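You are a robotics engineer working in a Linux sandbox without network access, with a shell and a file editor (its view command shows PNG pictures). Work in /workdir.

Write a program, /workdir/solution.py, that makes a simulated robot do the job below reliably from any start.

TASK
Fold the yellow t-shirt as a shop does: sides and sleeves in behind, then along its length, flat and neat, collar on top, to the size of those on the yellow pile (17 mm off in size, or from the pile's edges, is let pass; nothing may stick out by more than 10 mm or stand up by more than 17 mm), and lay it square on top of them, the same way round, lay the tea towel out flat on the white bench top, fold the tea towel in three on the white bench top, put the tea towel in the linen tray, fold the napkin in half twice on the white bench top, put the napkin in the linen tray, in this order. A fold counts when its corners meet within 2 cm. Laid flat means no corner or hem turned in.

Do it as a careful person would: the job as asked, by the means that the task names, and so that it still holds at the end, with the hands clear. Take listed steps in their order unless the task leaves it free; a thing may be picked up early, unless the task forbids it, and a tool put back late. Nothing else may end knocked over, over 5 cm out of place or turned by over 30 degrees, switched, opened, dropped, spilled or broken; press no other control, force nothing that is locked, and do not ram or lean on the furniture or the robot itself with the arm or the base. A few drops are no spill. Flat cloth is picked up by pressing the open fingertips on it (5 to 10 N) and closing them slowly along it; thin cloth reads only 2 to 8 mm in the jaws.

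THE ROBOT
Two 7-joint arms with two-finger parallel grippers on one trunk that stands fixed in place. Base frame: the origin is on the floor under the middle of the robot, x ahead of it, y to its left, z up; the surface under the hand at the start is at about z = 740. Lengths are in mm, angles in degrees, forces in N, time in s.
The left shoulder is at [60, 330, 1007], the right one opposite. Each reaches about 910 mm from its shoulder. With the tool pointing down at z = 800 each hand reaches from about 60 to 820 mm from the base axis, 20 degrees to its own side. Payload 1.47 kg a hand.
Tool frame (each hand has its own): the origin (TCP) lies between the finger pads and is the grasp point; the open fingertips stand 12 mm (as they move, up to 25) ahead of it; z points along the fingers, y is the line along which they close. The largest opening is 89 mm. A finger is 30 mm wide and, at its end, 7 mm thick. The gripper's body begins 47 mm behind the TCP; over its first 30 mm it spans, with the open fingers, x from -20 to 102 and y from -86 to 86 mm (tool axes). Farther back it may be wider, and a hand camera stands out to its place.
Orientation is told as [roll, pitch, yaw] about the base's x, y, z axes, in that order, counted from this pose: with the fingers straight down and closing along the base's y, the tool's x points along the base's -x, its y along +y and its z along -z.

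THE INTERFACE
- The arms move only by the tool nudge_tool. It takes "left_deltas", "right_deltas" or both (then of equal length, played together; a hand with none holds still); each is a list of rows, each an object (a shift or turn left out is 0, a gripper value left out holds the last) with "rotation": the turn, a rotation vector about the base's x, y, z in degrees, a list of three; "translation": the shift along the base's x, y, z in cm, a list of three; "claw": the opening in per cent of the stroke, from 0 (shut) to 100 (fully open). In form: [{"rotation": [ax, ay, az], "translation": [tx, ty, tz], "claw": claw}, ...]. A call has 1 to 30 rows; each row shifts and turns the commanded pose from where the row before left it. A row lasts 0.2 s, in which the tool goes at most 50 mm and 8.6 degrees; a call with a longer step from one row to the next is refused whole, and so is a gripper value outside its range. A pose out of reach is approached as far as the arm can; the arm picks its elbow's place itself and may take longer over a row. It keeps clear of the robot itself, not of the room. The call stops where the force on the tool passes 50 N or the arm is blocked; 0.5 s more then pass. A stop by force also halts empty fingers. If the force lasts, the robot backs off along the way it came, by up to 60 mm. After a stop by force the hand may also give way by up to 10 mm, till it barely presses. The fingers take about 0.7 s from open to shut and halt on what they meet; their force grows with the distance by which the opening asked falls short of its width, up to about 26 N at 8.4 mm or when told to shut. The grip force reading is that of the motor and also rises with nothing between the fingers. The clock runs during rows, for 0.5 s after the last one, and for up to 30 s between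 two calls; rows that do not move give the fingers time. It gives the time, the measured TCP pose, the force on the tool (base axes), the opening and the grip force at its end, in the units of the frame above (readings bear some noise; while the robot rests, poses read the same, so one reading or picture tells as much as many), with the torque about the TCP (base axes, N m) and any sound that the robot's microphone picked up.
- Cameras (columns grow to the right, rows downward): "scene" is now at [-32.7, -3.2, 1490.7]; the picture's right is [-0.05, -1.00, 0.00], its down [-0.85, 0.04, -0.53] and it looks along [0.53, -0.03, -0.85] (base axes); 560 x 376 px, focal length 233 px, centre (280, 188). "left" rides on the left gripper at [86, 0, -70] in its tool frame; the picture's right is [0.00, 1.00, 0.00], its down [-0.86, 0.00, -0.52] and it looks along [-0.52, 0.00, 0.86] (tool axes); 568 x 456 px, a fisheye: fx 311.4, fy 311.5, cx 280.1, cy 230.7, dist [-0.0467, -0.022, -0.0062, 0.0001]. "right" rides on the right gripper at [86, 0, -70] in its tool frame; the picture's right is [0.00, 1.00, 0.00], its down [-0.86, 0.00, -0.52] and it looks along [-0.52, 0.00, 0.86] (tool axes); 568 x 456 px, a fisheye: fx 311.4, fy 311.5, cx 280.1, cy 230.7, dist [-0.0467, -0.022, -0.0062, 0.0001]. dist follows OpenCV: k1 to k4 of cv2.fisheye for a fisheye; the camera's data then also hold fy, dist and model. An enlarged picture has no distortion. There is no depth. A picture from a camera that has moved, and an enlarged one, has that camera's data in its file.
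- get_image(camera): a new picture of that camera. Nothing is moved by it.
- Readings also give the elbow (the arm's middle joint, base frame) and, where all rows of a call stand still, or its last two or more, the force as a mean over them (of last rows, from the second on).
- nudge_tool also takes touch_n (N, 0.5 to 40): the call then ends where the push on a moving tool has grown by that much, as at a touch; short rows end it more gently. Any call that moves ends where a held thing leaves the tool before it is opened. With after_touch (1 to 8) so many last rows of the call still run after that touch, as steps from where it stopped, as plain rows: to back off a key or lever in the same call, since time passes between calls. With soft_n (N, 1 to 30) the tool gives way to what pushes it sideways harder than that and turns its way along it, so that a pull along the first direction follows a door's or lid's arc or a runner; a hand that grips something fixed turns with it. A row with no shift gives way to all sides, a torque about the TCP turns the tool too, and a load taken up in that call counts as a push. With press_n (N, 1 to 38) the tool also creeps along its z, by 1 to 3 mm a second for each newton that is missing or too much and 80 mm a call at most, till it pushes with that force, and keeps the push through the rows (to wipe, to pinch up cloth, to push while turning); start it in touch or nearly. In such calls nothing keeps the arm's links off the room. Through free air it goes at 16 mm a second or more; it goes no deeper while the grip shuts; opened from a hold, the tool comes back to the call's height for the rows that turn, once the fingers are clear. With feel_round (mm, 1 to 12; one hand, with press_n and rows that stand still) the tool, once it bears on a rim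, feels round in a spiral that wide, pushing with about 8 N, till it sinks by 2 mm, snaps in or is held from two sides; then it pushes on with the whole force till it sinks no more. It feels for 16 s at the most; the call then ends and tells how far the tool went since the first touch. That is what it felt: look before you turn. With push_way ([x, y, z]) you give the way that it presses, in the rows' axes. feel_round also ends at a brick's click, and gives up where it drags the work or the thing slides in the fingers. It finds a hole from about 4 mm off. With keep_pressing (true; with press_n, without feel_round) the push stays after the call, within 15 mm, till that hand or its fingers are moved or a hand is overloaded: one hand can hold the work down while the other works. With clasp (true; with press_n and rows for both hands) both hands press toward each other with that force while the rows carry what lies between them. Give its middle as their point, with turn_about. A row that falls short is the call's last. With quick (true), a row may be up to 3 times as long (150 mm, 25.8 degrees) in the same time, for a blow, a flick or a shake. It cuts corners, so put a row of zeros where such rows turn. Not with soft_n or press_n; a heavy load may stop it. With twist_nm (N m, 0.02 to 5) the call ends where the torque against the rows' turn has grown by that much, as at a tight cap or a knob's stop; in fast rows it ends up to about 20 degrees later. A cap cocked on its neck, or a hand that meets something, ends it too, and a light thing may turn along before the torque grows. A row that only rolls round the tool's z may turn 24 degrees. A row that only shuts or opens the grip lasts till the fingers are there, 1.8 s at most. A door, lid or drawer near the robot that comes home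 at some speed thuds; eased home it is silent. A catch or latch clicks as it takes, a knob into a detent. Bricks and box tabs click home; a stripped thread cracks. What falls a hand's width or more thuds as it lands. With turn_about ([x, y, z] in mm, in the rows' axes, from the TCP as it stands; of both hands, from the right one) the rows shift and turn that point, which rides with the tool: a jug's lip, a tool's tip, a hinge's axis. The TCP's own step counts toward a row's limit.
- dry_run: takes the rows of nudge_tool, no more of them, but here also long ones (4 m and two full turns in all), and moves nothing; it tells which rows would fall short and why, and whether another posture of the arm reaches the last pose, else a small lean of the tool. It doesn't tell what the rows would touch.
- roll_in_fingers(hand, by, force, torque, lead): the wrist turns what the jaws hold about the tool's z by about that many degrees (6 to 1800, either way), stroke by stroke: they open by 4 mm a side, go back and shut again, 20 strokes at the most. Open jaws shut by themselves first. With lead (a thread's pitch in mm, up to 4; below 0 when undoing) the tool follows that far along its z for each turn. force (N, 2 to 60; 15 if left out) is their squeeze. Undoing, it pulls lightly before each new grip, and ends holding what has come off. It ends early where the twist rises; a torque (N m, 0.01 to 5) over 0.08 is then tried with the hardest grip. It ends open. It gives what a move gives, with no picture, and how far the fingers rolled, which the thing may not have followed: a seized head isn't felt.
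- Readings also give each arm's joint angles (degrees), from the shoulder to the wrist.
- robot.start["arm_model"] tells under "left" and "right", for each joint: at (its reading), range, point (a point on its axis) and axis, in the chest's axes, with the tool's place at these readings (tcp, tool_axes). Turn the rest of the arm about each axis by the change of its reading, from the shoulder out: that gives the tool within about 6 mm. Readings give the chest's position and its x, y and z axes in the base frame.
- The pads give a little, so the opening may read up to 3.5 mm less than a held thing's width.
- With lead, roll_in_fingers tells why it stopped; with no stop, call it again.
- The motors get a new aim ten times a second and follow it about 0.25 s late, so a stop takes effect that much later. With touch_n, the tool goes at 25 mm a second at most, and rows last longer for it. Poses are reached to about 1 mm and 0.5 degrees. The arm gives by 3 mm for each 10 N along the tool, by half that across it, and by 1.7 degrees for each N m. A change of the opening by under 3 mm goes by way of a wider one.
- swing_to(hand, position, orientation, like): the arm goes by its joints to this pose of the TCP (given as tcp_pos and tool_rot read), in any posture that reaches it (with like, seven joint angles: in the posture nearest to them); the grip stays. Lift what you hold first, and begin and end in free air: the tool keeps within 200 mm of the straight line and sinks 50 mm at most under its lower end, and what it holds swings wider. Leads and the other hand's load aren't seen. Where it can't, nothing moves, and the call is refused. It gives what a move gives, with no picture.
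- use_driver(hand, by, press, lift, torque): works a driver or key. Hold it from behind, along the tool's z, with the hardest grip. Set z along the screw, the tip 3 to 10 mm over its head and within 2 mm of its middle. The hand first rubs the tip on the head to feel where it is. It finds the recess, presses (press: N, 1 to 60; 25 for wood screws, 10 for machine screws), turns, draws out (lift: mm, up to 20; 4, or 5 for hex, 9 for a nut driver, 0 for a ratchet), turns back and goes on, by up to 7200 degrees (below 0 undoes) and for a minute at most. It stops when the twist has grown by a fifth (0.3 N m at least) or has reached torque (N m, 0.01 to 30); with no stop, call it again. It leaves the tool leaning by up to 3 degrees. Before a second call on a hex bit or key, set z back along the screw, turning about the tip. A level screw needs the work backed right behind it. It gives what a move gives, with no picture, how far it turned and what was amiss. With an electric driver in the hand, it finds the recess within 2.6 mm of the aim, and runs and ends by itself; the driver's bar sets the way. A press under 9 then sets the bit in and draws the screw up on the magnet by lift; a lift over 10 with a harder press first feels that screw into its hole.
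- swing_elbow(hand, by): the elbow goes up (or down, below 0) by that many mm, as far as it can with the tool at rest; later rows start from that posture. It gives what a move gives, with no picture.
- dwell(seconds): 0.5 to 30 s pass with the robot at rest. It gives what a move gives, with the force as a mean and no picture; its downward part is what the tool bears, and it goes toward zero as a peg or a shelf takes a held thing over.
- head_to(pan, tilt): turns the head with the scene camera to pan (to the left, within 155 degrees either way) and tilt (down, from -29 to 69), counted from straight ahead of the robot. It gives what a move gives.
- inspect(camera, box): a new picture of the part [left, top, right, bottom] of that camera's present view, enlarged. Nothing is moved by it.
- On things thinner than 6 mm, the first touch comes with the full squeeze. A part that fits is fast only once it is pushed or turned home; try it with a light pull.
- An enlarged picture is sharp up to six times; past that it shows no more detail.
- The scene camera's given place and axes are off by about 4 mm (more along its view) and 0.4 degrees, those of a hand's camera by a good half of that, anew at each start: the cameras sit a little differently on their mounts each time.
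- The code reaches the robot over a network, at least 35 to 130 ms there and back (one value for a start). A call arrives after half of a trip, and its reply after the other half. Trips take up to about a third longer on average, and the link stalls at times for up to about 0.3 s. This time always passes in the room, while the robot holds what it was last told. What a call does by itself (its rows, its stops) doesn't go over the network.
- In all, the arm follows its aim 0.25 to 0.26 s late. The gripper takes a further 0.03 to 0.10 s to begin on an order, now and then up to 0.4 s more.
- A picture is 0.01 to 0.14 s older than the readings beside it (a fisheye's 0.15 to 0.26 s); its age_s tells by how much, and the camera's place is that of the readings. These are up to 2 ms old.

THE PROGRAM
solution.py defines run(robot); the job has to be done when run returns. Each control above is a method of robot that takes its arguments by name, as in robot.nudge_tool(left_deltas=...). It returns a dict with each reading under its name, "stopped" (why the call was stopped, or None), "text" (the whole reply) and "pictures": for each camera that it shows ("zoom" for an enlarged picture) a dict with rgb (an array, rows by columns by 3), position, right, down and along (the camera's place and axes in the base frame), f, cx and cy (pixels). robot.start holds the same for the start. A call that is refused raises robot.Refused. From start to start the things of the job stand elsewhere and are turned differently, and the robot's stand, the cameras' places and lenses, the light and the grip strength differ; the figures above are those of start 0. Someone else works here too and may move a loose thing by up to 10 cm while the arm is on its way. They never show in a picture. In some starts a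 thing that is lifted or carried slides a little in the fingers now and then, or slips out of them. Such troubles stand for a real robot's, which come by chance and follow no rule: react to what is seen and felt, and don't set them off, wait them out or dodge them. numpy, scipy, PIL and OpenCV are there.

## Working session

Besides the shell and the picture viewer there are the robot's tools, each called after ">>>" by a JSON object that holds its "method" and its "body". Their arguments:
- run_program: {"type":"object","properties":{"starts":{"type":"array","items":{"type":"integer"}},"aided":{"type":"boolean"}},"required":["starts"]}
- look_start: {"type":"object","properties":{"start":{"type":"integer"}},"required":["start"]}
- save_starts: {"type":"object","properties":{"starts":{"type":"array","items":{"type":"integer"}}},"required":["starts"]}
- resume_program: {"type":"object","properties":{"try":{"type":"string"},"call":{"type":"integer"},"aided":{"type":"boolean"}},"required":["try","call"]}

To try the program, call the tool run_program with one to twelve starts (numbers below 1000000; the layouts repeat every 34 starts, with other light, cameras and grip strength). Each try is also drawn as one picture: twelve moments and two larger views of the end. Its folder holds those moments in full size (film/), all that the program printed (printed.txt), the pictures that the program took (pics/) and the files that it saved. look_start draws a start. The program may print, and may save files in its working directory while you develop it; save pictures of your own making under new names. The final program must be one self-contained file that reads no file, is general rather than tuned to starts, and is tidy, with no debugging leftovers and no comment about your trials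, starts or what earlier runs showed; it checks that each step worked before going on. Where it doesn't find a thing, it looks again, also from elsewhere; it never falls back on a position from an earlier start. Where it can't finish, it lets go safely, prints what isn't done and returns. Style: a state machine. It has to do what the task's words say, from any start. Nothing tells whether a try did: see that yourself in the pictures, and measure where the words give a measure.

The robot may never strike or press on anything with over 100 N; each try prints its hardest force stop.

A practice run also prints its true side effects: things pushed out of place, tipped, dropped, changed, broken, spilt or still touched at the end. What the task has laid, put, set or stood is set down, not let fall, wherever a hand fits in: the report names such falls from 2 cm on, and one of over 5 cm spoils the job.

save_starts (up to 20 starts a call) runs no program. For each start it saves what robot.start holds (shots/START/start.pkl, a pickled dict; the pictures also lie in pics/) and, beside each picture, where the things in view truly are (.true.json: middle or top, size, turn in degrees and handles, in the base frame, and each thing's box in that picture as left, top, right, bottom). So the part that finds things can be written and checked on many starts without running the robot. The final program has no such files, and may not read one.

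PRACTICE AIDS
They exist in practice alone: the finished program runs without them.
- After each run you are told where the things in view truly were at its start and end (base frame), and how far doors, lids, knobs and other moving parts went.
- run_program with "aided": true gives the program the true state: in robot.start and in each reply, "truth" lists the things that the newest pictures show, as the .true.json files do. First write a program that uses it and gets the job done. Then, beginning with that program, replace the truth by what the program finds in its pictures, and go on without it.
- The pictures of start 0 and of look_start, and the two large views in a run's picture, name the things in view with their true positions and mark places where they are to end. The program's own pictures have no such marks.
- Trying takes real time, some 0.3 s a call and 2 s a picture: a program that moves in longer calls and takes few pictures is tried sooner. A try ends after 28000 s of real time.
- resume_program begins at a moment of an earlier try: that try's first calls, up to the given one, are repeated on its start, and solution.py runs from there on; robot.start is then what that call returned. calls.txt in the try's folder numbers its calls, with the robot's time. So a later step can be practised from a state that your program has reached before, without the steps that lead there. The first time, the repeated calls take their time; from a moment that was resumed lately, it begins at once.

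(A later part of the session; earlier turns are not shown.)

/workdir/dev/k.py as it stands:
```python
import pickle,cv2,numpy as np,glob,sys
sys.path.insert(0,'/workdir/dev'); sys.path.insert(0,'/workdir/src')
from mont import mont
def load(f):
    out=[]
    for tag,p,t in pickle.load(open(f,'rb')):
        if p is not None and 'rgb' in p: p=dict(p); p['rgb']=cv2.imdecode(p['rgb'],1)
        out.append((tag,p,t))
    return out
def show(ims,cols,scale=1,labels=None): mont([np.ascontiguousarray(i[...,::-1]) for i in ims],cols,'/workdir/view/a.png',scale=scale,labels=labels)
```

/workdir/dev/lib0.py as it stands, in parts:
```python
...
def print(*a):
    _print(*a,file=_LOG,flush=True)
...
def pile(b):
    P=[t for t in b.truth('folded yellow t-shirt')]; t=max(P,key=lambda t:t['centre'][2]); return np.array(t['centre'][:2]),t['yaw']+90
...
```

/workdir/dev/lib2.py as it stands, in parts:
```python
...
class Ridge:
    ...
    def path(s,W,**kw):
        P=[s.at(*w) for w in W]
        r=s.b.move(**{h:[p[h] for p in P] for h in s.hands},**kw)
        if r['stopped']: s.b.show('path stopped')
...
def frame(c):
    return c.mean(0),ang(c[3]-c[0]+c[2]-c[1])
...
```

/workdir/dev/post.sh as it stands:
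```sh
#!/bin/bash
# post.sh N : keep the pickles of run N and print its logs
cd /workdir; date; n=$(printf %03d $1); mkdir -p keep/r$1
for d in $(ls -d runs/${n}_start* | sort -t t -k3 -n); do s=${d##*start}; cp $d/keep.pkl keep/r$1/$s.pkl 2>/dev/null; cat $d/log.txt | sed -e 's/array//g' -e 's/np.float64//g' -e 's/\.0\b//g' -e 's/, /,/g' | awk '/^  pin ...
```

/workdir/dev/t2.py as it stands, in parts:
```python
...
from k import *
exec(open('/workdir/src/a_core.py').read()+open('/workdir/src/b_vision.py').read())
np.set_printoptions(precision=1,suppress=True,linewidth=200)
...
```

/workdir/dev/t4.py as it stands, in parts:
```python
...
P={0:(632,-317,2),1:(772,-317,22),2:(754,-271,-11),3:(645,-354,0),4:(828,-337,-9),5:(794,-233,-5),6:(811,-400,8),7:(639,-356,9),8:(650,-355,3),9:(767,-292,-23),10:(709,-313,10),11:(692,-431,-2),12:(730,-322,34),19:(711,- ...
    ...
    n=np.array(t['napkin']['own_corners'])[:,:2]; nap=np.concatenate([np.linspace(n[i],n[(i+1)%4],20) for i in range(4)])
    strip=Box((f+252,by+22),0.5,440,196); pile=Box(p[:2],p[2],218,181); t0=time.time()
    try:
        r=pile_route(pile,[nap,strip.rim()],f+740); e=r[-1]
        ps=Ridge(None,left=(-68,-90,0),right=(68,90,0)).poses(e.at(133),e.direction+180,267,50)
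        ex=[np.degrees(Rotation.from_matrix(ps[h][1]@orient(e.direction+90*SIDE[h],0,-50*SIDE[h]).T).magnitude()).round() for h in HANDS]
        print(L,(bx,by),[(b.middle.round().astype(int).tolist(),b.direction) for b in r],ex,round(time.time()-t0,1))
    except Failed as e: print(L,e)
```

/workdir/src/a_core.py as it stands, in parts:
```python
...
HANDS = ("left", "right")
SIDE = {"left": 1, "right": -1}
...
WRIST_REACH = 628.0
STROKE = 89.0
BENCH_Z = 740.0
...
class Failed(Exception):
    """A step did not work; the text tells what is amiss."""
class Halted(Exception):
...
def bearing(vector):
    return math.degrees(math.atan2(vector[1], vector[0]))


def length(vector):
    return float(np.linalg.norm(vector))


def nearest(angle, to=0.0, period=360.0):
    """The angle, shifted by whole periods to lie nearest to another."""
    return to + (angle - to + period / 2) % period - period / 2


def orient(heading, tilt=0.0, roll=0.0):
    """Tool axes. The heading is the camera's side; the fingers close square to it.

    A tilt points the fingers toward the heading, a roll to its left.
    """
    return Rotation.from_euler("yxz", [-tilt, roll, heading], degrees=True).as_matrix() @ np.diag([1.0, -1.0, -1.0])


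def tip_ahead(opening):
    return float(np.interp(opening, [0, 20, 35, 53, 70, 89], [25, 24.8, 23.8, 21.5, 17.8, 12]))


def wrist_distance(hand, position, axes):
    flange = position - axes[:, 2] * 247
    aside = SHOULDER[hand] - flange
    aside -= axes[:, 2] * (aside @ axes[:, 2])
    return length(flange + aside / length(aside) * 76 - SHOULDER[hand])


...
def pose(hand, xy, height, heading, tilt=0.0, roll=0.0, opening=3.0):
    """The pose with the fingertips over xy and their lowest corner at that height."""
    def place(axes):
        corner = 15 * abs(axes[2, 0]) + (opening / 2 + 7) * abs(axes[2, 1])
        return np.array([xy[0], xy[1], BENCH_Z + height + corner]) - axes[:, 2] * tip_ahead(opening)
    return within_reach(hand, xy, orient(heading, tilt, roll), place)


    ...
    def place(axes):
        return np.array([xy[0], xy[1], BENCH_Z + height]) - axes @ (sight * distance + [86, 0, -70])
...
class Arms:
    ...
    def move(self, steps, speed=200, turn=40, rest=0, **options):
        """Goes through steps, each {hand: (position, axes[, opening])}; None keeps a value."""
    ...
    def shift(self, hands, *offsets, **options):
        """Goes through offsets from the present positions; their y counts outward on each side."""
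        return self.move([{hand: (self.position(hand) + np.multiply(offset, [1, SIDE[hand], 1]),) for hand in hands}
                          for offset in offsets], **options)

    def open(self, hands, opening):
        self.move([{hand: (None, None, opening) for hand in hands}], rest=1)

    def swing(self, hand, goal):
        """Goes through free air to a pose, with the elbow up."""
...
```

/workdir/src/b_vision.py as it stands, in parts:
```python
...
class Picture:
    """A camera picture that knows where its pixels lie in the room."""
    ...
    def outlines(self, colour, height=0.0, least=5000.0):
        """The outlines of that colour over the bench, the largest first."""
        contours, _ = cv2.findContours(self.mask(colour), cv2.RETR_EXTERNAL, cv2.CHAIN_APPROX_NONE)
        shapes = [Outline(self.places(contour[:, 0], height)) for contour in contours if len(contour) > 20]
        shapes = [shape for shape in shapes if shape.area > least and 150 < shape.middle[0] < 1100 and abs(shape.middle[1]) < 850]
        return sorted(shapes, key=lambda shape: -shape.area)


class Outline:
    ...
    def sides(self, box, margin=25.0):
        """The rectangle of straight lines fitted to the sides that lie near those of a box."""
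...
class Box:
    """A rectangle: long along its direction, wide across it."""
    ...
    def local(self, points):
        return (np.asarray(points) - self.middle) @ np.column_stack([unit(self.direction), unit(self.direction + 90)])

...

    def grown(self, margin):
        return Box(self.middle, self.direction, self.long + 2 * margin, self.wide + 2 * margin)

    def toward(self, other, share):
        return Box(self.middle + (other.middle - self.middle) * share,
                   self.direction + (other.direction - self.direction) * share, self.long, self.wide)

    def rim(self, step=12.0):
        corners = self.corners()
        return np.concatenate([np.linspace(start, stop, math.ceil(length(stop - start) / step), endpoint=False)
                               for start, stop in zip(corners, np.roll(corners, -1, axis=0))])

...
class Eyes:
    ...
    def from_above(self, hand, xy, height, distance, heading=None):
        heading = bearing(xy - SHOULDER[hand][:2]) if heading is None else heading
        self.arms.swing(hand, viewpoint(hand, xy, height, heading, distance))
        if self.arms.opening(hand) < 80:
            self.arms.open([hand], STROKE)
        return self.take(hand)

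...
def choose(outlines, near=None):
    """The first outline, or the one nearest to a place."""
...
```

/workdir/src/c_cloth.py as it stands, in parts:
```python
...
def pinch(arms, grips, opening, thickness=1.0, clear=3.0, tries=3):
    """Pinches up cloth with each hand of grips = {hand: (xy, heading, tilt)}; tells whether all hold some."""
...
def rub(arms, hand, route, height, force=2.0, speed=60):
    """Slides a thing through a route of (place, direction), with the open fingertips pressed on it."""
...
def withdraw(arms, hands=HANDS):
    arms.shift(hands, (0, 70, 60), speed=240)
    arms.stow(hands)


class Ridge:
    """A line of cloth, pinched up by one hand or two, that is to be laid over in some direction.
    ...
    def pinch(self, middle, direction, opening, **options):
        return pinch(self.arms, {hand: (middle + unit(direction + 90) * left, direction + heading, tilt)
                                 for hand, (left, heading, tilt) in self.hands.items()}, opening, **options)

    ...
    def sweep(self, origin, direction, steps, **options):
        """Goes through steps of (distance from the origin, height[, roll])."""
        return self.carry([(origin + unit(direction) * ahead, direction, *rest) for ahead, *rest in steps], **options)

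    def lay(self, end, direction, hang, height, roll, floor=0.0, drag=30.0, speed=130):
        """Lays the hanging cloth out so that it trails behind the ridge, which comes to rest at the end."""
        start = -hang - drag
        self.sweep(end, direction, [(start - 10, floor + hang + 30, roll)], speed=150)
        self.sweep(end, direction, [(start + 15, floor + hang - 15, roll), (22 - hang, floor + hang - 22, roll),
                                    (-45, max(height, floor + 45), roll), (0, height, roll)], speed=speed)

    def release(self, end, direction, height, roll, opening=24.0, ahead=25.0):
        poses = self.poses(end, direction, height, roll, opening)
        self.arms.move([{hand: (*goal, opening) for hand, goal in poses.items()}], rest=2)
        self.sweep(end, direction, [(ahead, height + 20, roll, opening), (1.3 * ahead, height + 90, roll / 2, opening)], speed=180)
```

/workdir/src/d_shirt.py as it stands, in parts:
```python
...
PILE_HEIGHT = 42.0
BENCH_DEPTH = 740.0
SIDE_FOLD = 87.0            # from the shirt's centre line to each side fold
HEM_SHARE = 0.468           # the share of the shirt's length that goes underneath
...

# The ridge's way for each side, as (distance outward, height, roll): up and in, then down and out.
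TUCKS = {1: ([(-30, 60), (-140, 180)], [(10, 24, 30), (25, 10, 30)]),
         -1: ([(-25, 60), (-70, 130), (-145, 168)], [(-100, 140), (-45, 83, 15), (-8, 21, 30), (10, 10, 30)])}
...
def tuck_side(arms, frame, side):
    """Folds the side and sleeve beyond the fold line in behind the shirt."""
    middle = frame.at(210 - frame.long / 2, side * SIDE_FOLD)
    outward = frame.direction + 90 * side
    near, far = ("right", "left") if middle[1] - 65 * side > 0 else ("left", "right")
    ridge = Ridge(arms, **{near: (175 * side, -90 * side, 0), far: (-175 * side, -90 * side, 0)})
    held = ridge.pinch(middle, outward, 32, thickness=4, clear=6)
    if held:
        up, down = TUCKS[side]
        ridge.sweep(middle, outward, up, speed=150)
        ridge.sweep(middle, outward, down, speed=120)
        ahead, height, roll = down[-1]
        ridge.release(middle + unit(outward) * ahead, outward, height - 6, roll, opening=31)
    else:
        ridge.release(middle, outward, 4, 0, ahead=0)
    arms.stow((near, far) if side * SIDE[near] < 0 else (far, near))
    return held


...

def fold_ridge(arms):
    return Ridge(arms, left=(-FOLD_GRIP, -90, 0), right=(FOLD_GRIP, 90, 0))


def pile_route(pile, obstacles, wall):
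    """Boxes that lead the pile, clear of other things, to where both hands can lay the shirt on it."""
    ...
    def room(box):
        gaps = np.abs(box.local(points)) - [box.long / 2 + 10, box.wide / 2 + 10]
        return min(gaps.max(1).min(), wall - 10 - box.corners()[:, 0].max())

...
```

View /workdir/view/a.png

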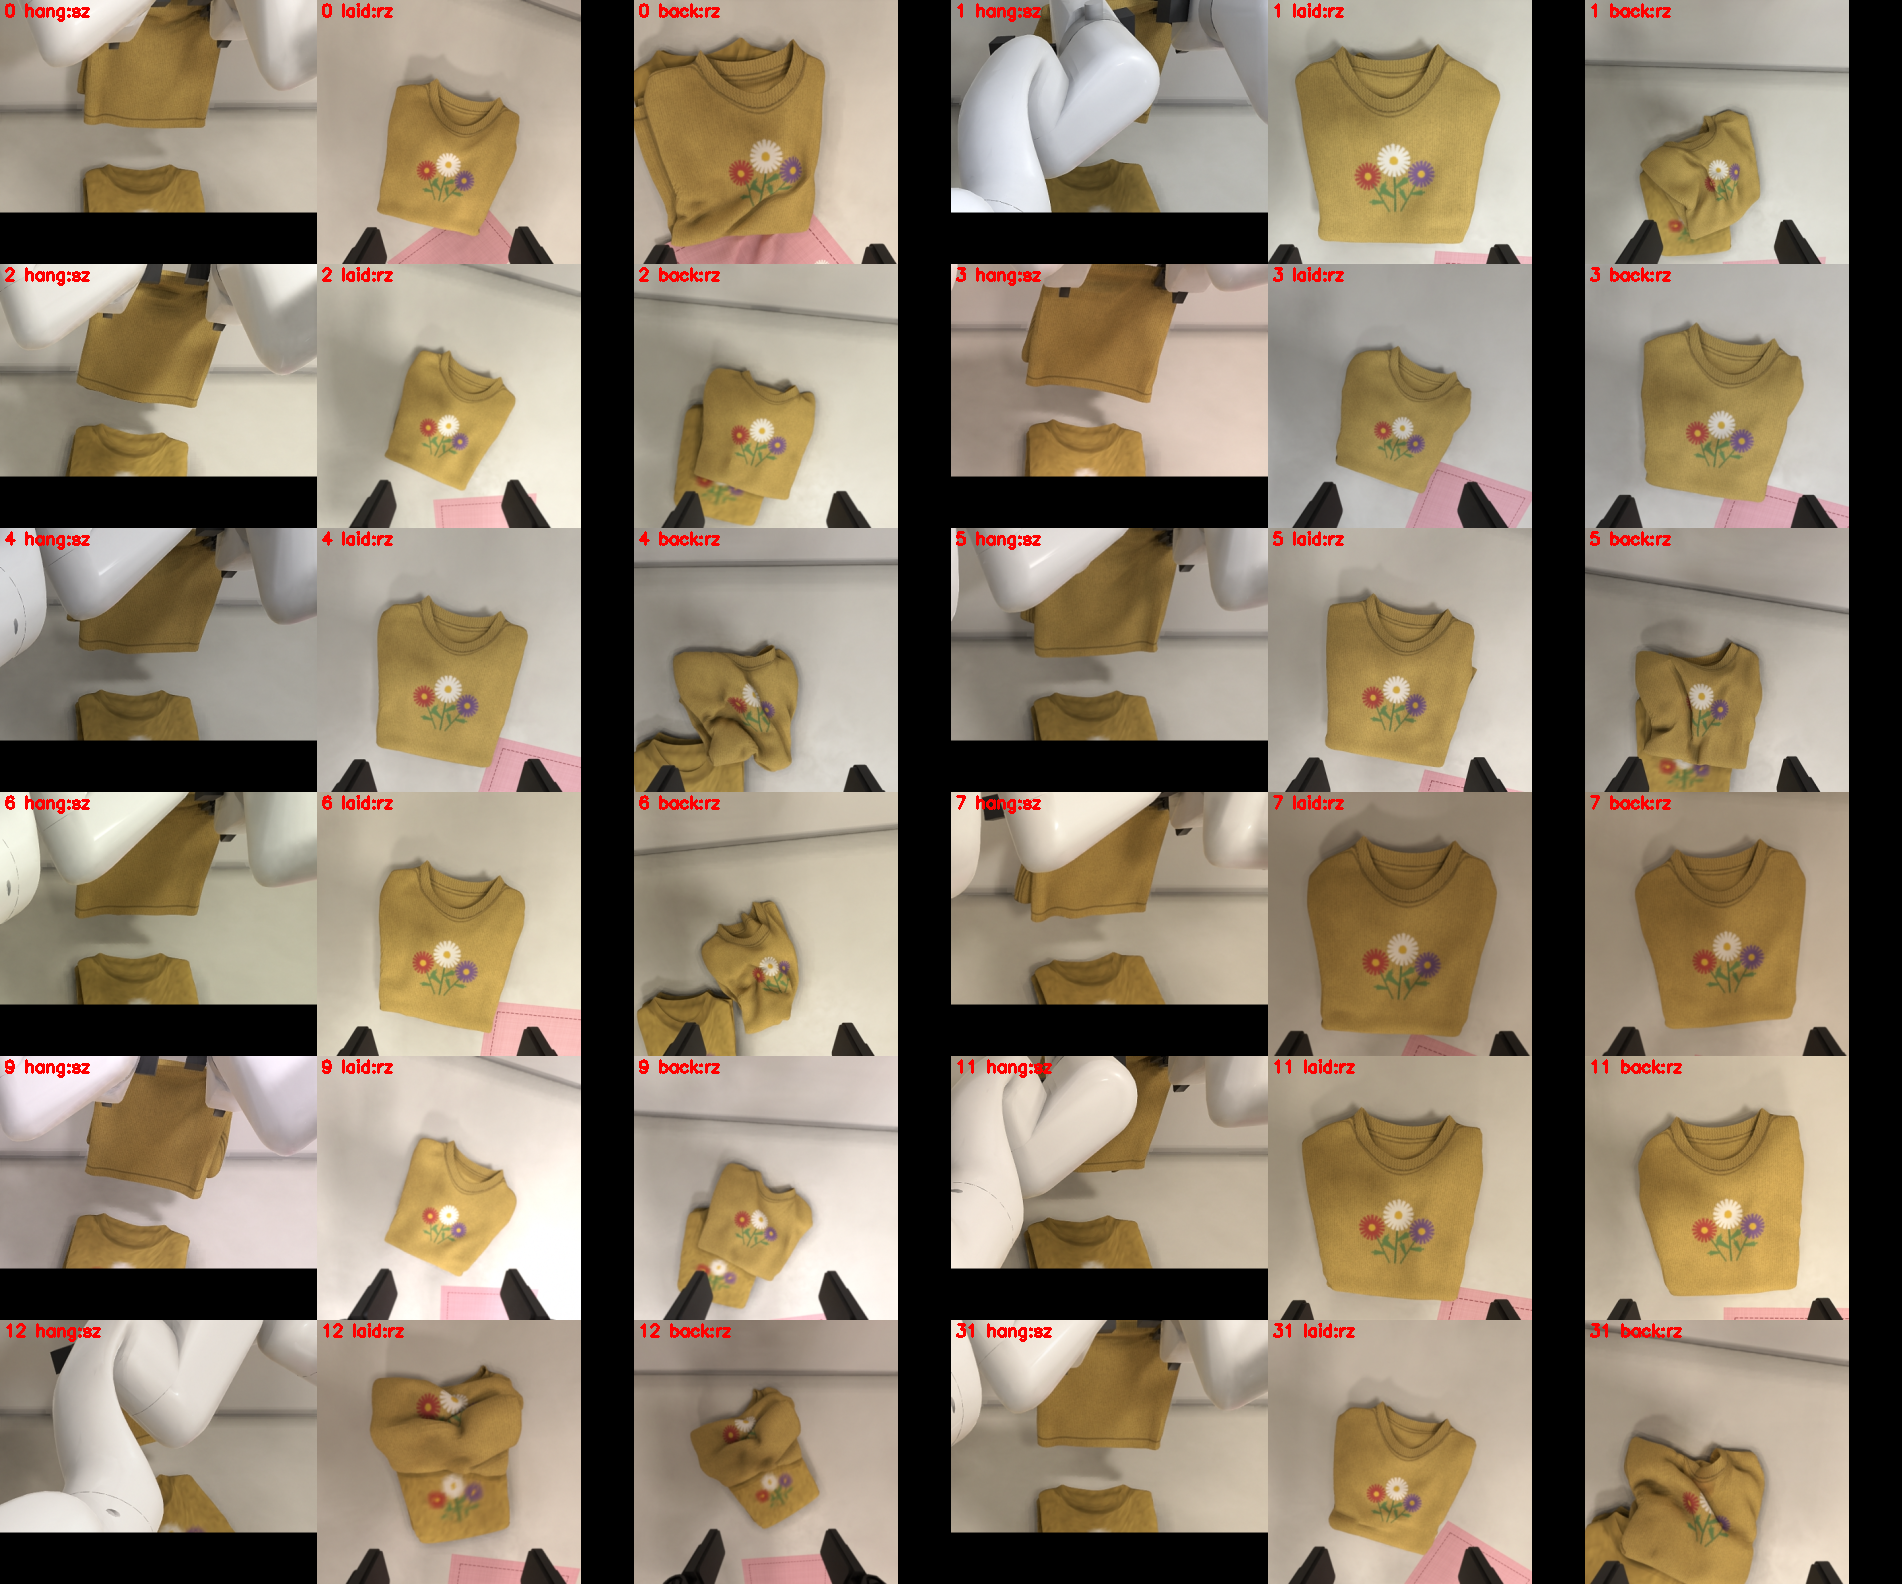

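```bash
cd /workdir
python3 - <<'E'
s=open('/workdir/src/d_shirt.py').read()
a=s.index('SIDE_FOLD ='); b=s.index("# The ridge's way")
s=s[:a]+'''SIDE_FOLD = 84.0            # from the shirt's centre line to the middle of each side fold
SIDE_TAPER = {1: 1.0, -1: 1.0}      # the folds close in toward the collar, where the sleeves push them out
HEM_SHARE = 0.468           # the share of the shirt's length that goes underneath
FOLD_INSET = 17.0           # from the sides to the hands on the cross fold
FOLD_OPENING = 60.0
FOLD_ROLL = 48.0
FOLD_TOE = 8.0
FOLD_DRAG = 15.0
FOLD_SPEED = 80.0
FOLD_HANG = 195.0           # how far the shirt hangs below the fingertips
GRIP_BEHIND = 96.0          # from the folded shirt's middle back to the fingertips on the fold
PRINT_BEHIND = 33.0         # from the folded shirt's middle back to its two outer flowers

'''+s[b:]
s=s.replace('''[(10, 24, 30), (25, 10, 30)]),''','''[(30, 24, 20), (55, 10, 20)]),''')
s=s.replace("outward = frame.direction + 90 * side","outward = frame.direction + (90 - SIDE_TAPER[side]) * side")
a=s.index('def fold_ridge'); 
s=s[:a]+'''def room(box, obstacles):
    """The least gap between a box and some points."""
    return float((np.abs(box.local(obstacles)) - [box.long / 2, box.wide / 2]).max(1).min())


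def room_along(route, obstacles):
    return min(room(start.toward(stop, share), obstacles)
               for start, stop in zip(route, route[1:]) for share in np.linspace(0, 1, 12))


def route_out(pile, obstacles):
    """Boxes that lead the pile, clear of other things, to where both hands can lay the shirt on it."""
    def strain(box):
        axes = orient(box.direction + 90, -FOLD_TOE, -FOLD_ROLL)
        tips = np.r_[box.at(box.long / 2 + FOLD_DRAG, 70), BENCH_Z + PILE_HEIGHT + FOLD_HANG + 35]
        return max(0.0, wrist_distance("left", tips - axes[:, 2] * tip_ahead(0), axes) - WRIST_REACH)

    ends = [pile.moved((x, y), direction) for x in range(540, 780, 15) for y in range(-380, 0, 8) for direction in range(-12, 9, 4)]
    gaps = [room(end, obstacles) for end in ends]
    costs = [strain(end) + 1.5 * max(0.0, 38 - gap) + length(end.middle - pile.middle) / 12 + max(0.0, 620 - end.middle[0]) / 8
             + abs(end.direction - pile.direction) / 3 if gap > 16 else np.inf for end, gap in zip(ends, gaps)]
    for index in np.argsort(costs)[:min(400, np.isfinite(costs).sum())]:
        end, least = ends[index], min(room(pile, obstacles), gaps[index], 32) - 3
        for out, back in ((0, 0), (0, 50), (20, 50), (0, 100), (30, 100), (30, 150), (30, 200)):
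            route = [pile, pile.moved(pile.middle + [out, 0]), end.moved(end.at(back)), end]
            if room_along(route, obstacles) >= least:
                return route
    raise Failed("there is no free way to bring the pile within reach")


def route_home(pile, home, obstacles):
    """Boxes that lead the pile forward, to the right and forward again, back to its place."""
    least = min(room(pile, obstacles), room(home, obstacles), 28) - 3
    turn, options = home.direction - pile.direction, []
    for first in range(0, 240, 15):
        for last in range(-30, 240, 15):
            start, stop = pile.at(first), home.at(-last)
            across = length(stop - start)
            total = max(first + across + max(last, 0), 6 * abs(turn), 1.0)
            route = [pile, pile.moved(start, pile.direction + turn * first / total),
                     pile.moved(stop, pile.direction + turn * (first + across) / total), home]
            slant = abs(nearest(bearing(stop - start) + 90 - (route[1].direction + route[2].direction) / 2, 0, 180))
            cost = (slant * min(1.0, across / 40) + max(0.0, start[0] - 720, stop[0] - 720) / 4 + max(0, -last)
                    + 4 * (first > 0) + 4 * (last > 0))
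            options.append((cost, route if last > 0 else route[:3]))
    options.sort(key=lambda option: option[0])
    return next((route for _, route in options if room_along(route, obstacles) >= least), options[0][1])


def draw_pile(arms, route):
    """Slides the bare pile along a route by pressing on its top."""
    rub(arms, "right", [(box.at(-20), box.direction) for box in route], PILE_HEIGHT, 9.0)


def push_pile(arms, start, stop):
    """Pushes the pile from one box to another with the open fingertips, low down on the side that trails."""
    ahead, left = start.toward(stop, 0.5).local(stop.middle)
    if ahead > abs(left):
        spot, away, heading, tilt = np.array([-start.long / 2 - 8, -start.long / 2 * left / ahead]), np.array([-1, 0]), 0, 35
    else:
        side = -np.sign(left)
        spot, away = np.array([-start.wide / 2 * ahead / abs(left), side * (start.wide / 2 + 18)]), np.array([0, side])
        heading, tilt = 90 * side, 0
    spot = np.where(away == 0, np.clip(spot, -35, 35), spot)

    def at(share, gap, height):
        box = start.toward(stop, share)
        return {"right": (*pose("right", box.at(*spot + away * gap), height, box.direction + heading, tilt, 0, STROKE), STROKE)}

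    arms.swing("right", at(0, 35, 130)["right"])
    arms.move([at(0, 35, 90)], rest=1)
    if arms.move([at(0, 35, 4)], touch_n=6) is None:
        arms.move([at(share, 0, 4) for share in np.linspace(0, 1, 6)], speed=60, turn=15)
        arms.move([at(1, 25, 4)])
    arms.shift(["right"], (0, 0, 120))


def fold_onto_pile(arms, frame, pile):
    """Folds the narrowed shirt across and lays it on the pile."""
    middle, toward_hem = frame.at((HEM_SHARE - 0.5) * frame.long), frame.direction + 180
    grip = max(frame.wide / 2 - FOLD_INSET, 66.0)
    ridge = Ridge(arms, left=(-grip, -90, 0), right=(grip, 90, 0))
    if not ridge.pinch(middle, toward_hem, FOLD_OPENING, thickness=8, clear=14):
        ridge.release(middle, toward_hem, 8, 0, ahead=0)
        withdraw(arms)
        return False
    ridge = Ridge(arms, left=(-grip, -90, -FOLD_TOE), right=(grip, 90, -FOLD_TOE))
    ridge.sweep(middle, toward_hem, [(-25, 60, 10), (-90, 150, 25), (-150, 240, 40), (-160, 275, FOLD_ROLL)], speed=LIFT_SPEED)
    end, forward = pile.at(-GRIP_BEHIND), pile.direction + 180
    ridge.lay(end, forward, FOLD_HANG, PILE_HEIGHT + 8, FOLD_ROLL, floor=PILE_HEIGHT, drag=FOLD_DRAG, speed=FOLD_SPEED)
    ridge.release(end, forward, PILE_HEIGHT - 4, FOLD_ROLL, opening=30, ahead=35)
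    return True


def pat_fold(arms, pile):
    """Presses the cross fold flat."""
    ridge = Ridge(arms, left=(-62, -90, -5), right=(62, 90, -5))
    ridge.sweep(pile.at(-85), pile.direction + 180, [(0, PILE_HEIGHT + 90, 0, 30), (0, PILE_HEIGHT + 35, 0, 30)])
    arms.shift(HANDS, (0, 0, -33), touch_n=5)
    arms.shift(HANDS, (0, 0, 70), (0, 70, 90))


def pat_shoulders(arms, pile):
    """Pats the shoulders in flush with the pile's sides, with the backs of the shut fingers."""
    def at(gap, height):
        return {hand: (*pose(hand, pile.at(PAT_AHEAD, SIDE[hand] * (pile.wide / 2 + 11 + gap)), height, pile.direction, 15), 0)
                for hand in HANDS}

    for hand, goal in at(60, 130).items():
        arms.swing(hand, goal)
    arms.move([at(55, 100), at(55, 25)])
    arms.move([at(0, 25), at(-PAT_IN, PILE_HEIGHT + 4)] if PAT_IN else [at(0, 25)], speed=50, rest=1)
    arms.move([at(25, PILE_HEIGHT + 8), at(70, 130)], speed=120)


def stack(eyes, pile):
    """A picture from above of the pile with the shirt on it, and their outline."""
    picture = eyes.from_above("right", pile.middle, PILE_HEIGHT, 320)
    outline = choose(picture.outlines("yellow", PILE_HEIGHT + 8), pile.middle)
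    if outline is None:
        raise Failed("the pile is not in sight")
    return picture, outline


LIFT_SPEED = 150.0
PAT_AHEAD = 72.0
PAT_IN = 0.0
'''
open('/workdir/src/d_shirt.py','w').write(s)
s=open('/workdir/src/b_vision.py').read()
s=s.replace('''    def grown(self, margin):''','''    def moved(self, middle, direction=None):
        return Box(middle, self.direction if direction is None else direction, self.long, self.wide)

    def grown(self, margin):''')
s=s.replace('''        return Box(self.middle + (other.middle - self.middle) * share,
                   self.direction + (other.direction - self.direction) * share, self.long, self.wide)''','''        return self.moved(self.middle + (other.middle - self.middle) * share, self.direction + (other.direction - self.direction) * share)''')
open('/workdir/src/b_vision.py','w').write(s)
s=open('/workdir/dev/t4.py').read()
s=s.replace("strip=Box((f+252,by+22),0.5,440,196)","strip=Box((f+252,by+52),0.5,440,186)").replace("r=pile_route(pile,[nap,strip.rim()],f+740); e=r[-1]","r=route_out(pile,np.r_[nap,strip.rim()]); e=r[-1]; h=route_home(e,pile,nap)")
s=s.replace("print(L,(bx,by),[(b.middle.round().astype(int).tolist(),b.direction) for b in r],ex,","F=lambda r:' '.join('%d,%d,%d'%(*b.middle,b.direction) for b in r); print(L,F(r),'|',F(h[1:]),'|',int(room(e,np.r_[nap,strip.rim()])),int(room_along(h,nap)),int(ex[0]),").replace("(-68,-90,0),right=(68,90,0)","(-72,-90,-8),right=(72,90,-8)").replace("e.at(133)","e.at(124)").replace("SIDE[h],0,-50","SIDE[h],-8,-48").replace("267,50","267,48")
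open('/workdir/dev/t4.py','w').write(s)
E
python3 dev/t4.py
python3 - <<'E'
import sys; sys.path.insert(0,'/workdir/dev')
from k import *
exec(''.join(open('/workdir/src/'+f).read() for f in('a_core.py','b_vision.py','c_cloth.py','d_shirt.py')))
for s in (0,1,2,3,4,5,6,7,9,11,31):
    for tag,p,t in load(f'/workdir/keep/r23/{s}.pkl'):
        if tag=='patted:r':
            b=sorted([x for x in t if x['name'].startswith('folded')],key=lambda t:-t['centre'][2])[0]; P=Box(b['centre'][:2],b['yaw']+90,229,189)
            o=choose(Picture(p).outlines('yellow',50),P.middle); l=P.local(o.points); bb=o.sides(o.box(P.direction))
            sh=[x for x in t if x['name']=='yellow t-shirt'][0]; c=P.local(np.array(sh['corners'])[:,:2])
            print(s,'ext',l.min(0).round(),l.max(0).round(),'true',c.min(0).round(),c.max(0).round(),'box',P.local(o.box(P.direction).middle).round(),round(o.box(P.direction).direction-P.direction,1),'sides',P.local(bb.middle).round(),round(bb.direction-P.direction,1),round(bb.long),round(bb.wide))
E
```

```text
0 632,-317,2 632,-317,2 660,-204,8 660,-204,8 | 660,-204,8 632,-317,2 | 39 -17 0 0.2
1 772,-317,22 772,-317,22 660,-204,8 660,-204,8 | 660,-204,8 688,-350,16 772,-317,22 | 42 57 0 0.1
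2 754,-271,-11 754,-271,-11 645,-188,-12 645,-188,-12 | 718,-203,-11 709,-262,-11 754,-271,-11 | 39 39 0 0.1
3 645,-354,0 645,-354,0 660,-188,0 660,-188,0 | 660,-188,0 645,-354,0 | 42 27 0 0.1
4 828,-337,-9 828,-337,-9 694,-207,-4 645,-204,-4 | 719,-209,-5 709,-318,-7 828,-337,-9 | 32 32 0 0.1
5 794,-233,-5 794,-233,-5 675,-164,-4 675,-164,-4 | 675,-164,-4 674,-222,-4 794,-233,-5 | 43 44 0 0.1
6 811,-400,8 811,-400,8 675,-204,8 675,-204,8 | 675,-204,8 707,-414,8 811,-400,8 | 34 34 4 0.1
7 639,-356,9 639,-356,9 660,-204,8 660,-204,8 | 660,-204,8 639,-356,9 | 41 6 0 0.2
8 650,-355,3 650,-355,3 660,-196,4 660,-196,4 | 660,-196,4 650,-355,3 | 39 19 0 0.1
9 767,-292,-23 767,-292,-23 645,-188,-12 645,-188,-12 | 718,-203,-15 697,-262,-19 767,-292,-23 | 46 46 0 0.2
10 709,-313,10 709,-313,10 630,-236,8 630,-236,8 | 689,-227,8 709,-313,10 | 61 61 0 0.2
11 692,-431,-2 692,-431,-2 679,-223,-4 630,-220,-4 | 704,-225,-3 692,-431,-2 | 39 38 0 0.1
12 730,-322,34 730,-322,34 645,-220,8 645,-220,8 | 645,-220,8 680,-355,26 730,-322,34 | 47 36 0 0.2
19 711,-428,4 711,-428,4 615,-252,4 615,-252,4 | 615,-252,4 621,-434,4 711,-428,4 | 38 36 0 0.1
29 653,-318,6 653,-318,6 660,-204,8 660,-204,8 | 660,-204,8 653,-318,6 | 51 23 0 0.1
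31 881,-226,4 881,-226,4 769,-104,4 720,-108,4 | 764,-104,4 776,-233,4 881,-226,4 | 44 30 0 0.1
16 750,-430,20 750,-430,20 630,-236,4 630,-236,4 | 674,-232,6 721,-440,18 750,-430,20 | 23 22 0 0.1
22 700,-450,-20 730,-450,-20 684,-281,-8 585,-268,-8 | 748,-290,-13 700,-450,-20 | 38 33 0 0.1
25 800,-400,0 800,-400,0 615,-252,4 615,-252,4 | 615,-252,4 620,-400,2 800,-400,0 | 38 46 0 0.1
27 800,-450,10 800,-450,10 700,-260,0 600,-260,0 | 690,-260,2 711,-465,7 800,-450,10 | 40 39 0 0.1
0 ext [-125. -109.] [112. 108.] true [-117.  -95.] [ 98. 105.] box [-7. -2.] 2.3 sides [-12.  -1.] 1.1 222 206
1 ext [-122. -113.] [113. 124.] true [-117. -114.] [ 77. 119.] box [-5.  3.] 2.0 sides [-10.   5.] 1.0 220 214
2 ext [-124. -102.] [108. 103.] true [-119. -102.] [90. 96.] box [-8.  1.] -0.6 sides [-12.   0.] -0.5 218 193
3 ext [-119. -114.] [115. 116.] true [-114.  -94.] [ 97. 110.] box [-2.  1.] -0.3 sides [-7.  2.] 0.8 220 210
4 ext [-126. -103.] [115. 117.] true [-123.  -97.] [ 96. 114.] box [-7.  5.] 2.2 sides [-12.   3.] 2.7 225 207
5 ext [-124. -106.] [107. 116.] true [-116.  -91.] [ 95. 115.] box [-9.  5.] 0.3 sides [-13.   5.] 0.9 218 208
6 ext [-125. -103.] [111. 111.] true [-118.  -92.] [ 96. 101.] box [-7.  4.] 0.3 sides [-12.   2.] 0.8 221 202
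7 ext [-125. -116.] [116. 112.] true [-120.  -98.] [ 96. 109.] box [-5. -2.] 0.1 sides [-10.  -2.] 0.2 227 212
9 ext [-120. -119.] [118. 112.] true [-114. -114.] [ 87. 109.] box [-1. -5.] 1.9 sides [-6. -4.] 0.2 223 212
11 ext [-128. -105.] [110. 126.] true [-118.  -95.] [ 98. 129.] box [-10.   9.] 1.7 sides [-15.   4.] 3.4 224 212
31 ext [-126. -113.] [114. 123.] true [-113. -101.] [ 88. 124.] box [-8.  3.] 1.7 sides [-13.   4.] 1.4 223 219
```

```bash
cd /workdir && ls && ls src dev && wc -l src/*.py && cat src/a_core.py
```

```text
__pycache__
dev
keep
pics
runs
shots
solution.py
src
start0
view
dev:
e1.py
e10.py
e11.py
e12.py
e13.py
e14.py
e15.py
e2.py
e3.py
e4.py
e5.py
e6.py
e7.py
e8.py
e9.py
hook.py
k.py
kin.py
lay.py
lib0.py
lib1.py
lib2.py
lib3.py
log.sh
mk.sh
mont.py
old_d_shirt_tow.py
post.sh
s1.py
s2.py
s3.py
s4.py
t1.py
t2.py
t3.py
t4.py
truth34.pkl
v.py
vw.py
w.py

src:
a_core.py
b_vision.py
c_cloth.py
d_shirt.py
  186 src/a_core.py
  273 src/b_vision.py
   98 src/c_cloth.py
  210 src/d_shirt.py
  767 total
"""Fold the t-shirt onto its pile, then fold the tea towel and the napkin into the linen tray.

Lengths are in mm and angles in degrees, in the base frame; heights count from the bench top.
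A cloth is folded by pinching up a ridge along the fold line, lifting it and laying it over.
"""
import math

import cv2
import numpy as np
from scipy.optimize import least_squares
from scipy.spatial.transform import Rotation

HANDS = ("left", "right")
SIDE = {"left": 1, "right": -1}
SHOULDER = {hand: np.array([60.0, 330.0 * SIDE[hand], 1007.0]) for hand in HANDS}
WRIST_REACH = 628.0
STROKE = 89.0
BENCH_Z = 740.0
HELD = 0.6                                  # the jaws read more than this with cloth in them
STILL = {"translation": [0, 0, 0]}


class Failed(Exception):
    """A step did not work; the text tells what is amiss."""


class Halted(Exception):
    """The robot takes no more orders."""


# ---------------------------------------------------------------- geometry

def unit(degrees):
    return np.array([math.cos(math.radians(degrees)), math.sin(math.radians(degrees))])


def bearing(vector):
    return math.degrees(math.atan2(vector[1], vector[0]))


def length(vector):
    return float(np.linalg.norm(vector))


def nearest(angle, to=0.0, period=360.0):
    """The angle, shifted by whole periods to lie nearest to another."""
    return to + (angle - to + period / 2) % period - period / 2


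def orient(heading, tilt=0.0, roll=0.0):
    """Tool axes. The heading is the camera's side; the fingers close square to it.

    A tilt points the fingers toward the heading, a roll to its left.
    """
    return Rotation.from_euler("yxz", [-tilt, roll, heading], degrees=True).as_matrix() @ np.diag([1.0, -1.0, -1.0])


def tip_ahead(opening):
    return float(np.interp(opening, [0, 20, 35, 53, 70, 89], [25, 24.8, 23.8, 21.5, 17.8, 12]))


def wrist_distance(hand, position, axes):
    flange = position - axes[:, 2] * 247
    aside = SHOULDER[hand] - flange
    aside -= axes[:, 2] * (aside @ axes[:, 2])
    return length(flange + aside / length(aside) * 76 - SHOULDER[hand])


def within_reach(hand, xy, axes, place):
    """The pose place(axes), with the fingers leaning away from the shoulder as far as the reach needs."""
    hinge = np.r_[unit(bearing(np.asarray(xy) - SHOULDER[hand][:2]) - 90), 0]
    for lean in range(0, 72, 2):
        leaning = Rotation.from_rotvec(hinge * lean, degrees=True).as_matrix() @ axes
        position = place(leaning)
        if wrist_distance(hand, position, leaning) <= WRIST_REACH:
            break
    return position, leaning


def pose(hand, xy, height, heading, tilt=0.0, roll=0.0, opening=3.0):
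    """The pose with the fingertips over xy and their lowest corner at that height."""
    def place(axes):
        corner = 15 * abs(axes[2, 0]) + (opening / 2 + 7) * abs(axes[2, 1])
        return np.array([xy[0], xy[1], BENCH_Z + height + corner]) - axes[:, 2] * tip_ahead(opening)
    return within_reach(hand, xy, orient(heading, tilt, roll), place)


def viewpoint(hand, xy, height, heading, distance):
    """The pose from which the hand's camera sees a point clear of the fingers."""
    sight = np.array([-math.sin(math.radians(18)), 0, math.cos(math.radians(18))])
    def place(axes):
        return np.array([xy[0], xy[1], BENCH_Z + height]) - axes @ (sight * distance + [86, 0, -70])
    return within_reach(hand, xy, orient(heading, 18), place)


def roll_pitch_yaw(axes):
    return Rotation.from_matrix(axes @ orient(180)).as_euler("xyz", degrees=True)


# ---------------------------------------------------------------- arms

class Arms:
    """Moves the two arms and keeps their latest readings."""

    def __init__(self, robot):
        self.robot = robot
        self.readings = dict(robot.start)

    def call(self, name, **arguments):
        reply = getattr(self.robot, name)(**arguments)
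        self.readings.update(reply)
        if "cannot go on" in (reply.get("stopped") or ""):
            raise Halted(reply["stopped"])
        return reply

    def position(self, hand):
        return np.array(self.readings[hand + "_tcp_pos"], float)

    def axes(self, hand):
        return Rotation.from_euler("xyz", self.readings[hand + "_tool_rot"], degrees=True).as_matrix() @ orient(180)

    def opening(self, hand):
        return self.readings[hand + "_gripper_width"]

    def tip(self, hand):
        return self.position(hand) + self.axes(hand)[:, 2] * tip_ahead(self.opening(hand))

    def play(self, rows, **options):
        """Plays each hand's rows; returns why they were stopped, or None."""
        for first in range(0, len(next(iter(rows.values()))), 30):
            part = {hand + "_deltas": own[first:first + 30] for hand, own in rows.items()}
            stopped = self.call("nudge_tool", **part, **options)["stopped"]
            if stopped:
                return stopped
        return None

    def move(self, steps, speed=200, turn=40, rest=0, **options):
        """Goes through steps, each {hand: (position, axes[, opening])}; None keeps a value."""
        now = {hand: (self.position(hand), self.axes(hand)) for hand in steps[0]}
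        rows = {hand: [] for hand in now}
        for step in steps:
            legs, count = {}, 1
            for hand, goal in step.items():
                position, axes, opening = (tuple(goal) + (None, None))[:3]
                position = now[hand][0] if position is None else np.asarray(position, float)
                axes = now[hand][1] if axes is None else axes
                shift = position - now[hand][0]
                spin = Rotation.from_matrix(axes @ now[hand][1].T).as_rotvec(degrees=True)
                count = max(count, math.ceil(length(shift) / speed / 0.2), math.ceil(length(spin) / turn / 0.2))
                legs[hand], now[hand] = (shift, spin, opening), (position, axes)
            for hand, (shift, spin, opening) in legs.items():
                row = {"translation": (shift / count / 10).tolist(), "rotation": (spin / count).tolist()}
                if opening is not None:
                    row["claw"] = claw(opening)
                rows[hand] += [row] * count
        return self.play({hand: own + [STILL] * rest for hand, own in rows.items()}, **options)

    def shift(self, hands, *offsets, **options):
        """Goes through offsets from the present positions; their y counts outward on each side."""
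        return self.move([{hand: (self.position(hand) + np.multiply(offset, [1, SIDE[hand], 1]),) for hand in hands}
                          for offset in offsets], **options)

    def open(self, hands, opening):
        self.move([{hand: (None, None, opening) for hand in hands}], rest=1)

    def swing(self, hand, goal):
        """Goes through free air to a pose, with the elbow up."""
        position, axes = goal[:2]
        angles = roll_pitch_yaw(axes)
        wrist = bearing(position - axes[:, 2] * 150 - SHOULDER[hand])
        like = [-SIDE[hand] * wrist, 20, 0, 100, 0, 60, (SIDE[hand] * (angles[2] - wrist)) % 360 - 180]
        self.call("swing_to", hand=hand, position=np.asarray(position, float).tolist(), orientation=angles.tolist(),
                  like=[float(angle) for angle in like])

    def stow(self, hands=HANDS):
        """Takes the hands out of the scene camera's way."""
        for hand in hands:
            goal = np.array([470.0, 500.0 * SIDE[hand], 1030.0])
            if length(self.position(hand) - goal) > 10:
                self.swing(hand, (goal, orient(0)))


def claw(opening):
    return float(np.clip(opening / STROKE * 100, 0, 100))
```

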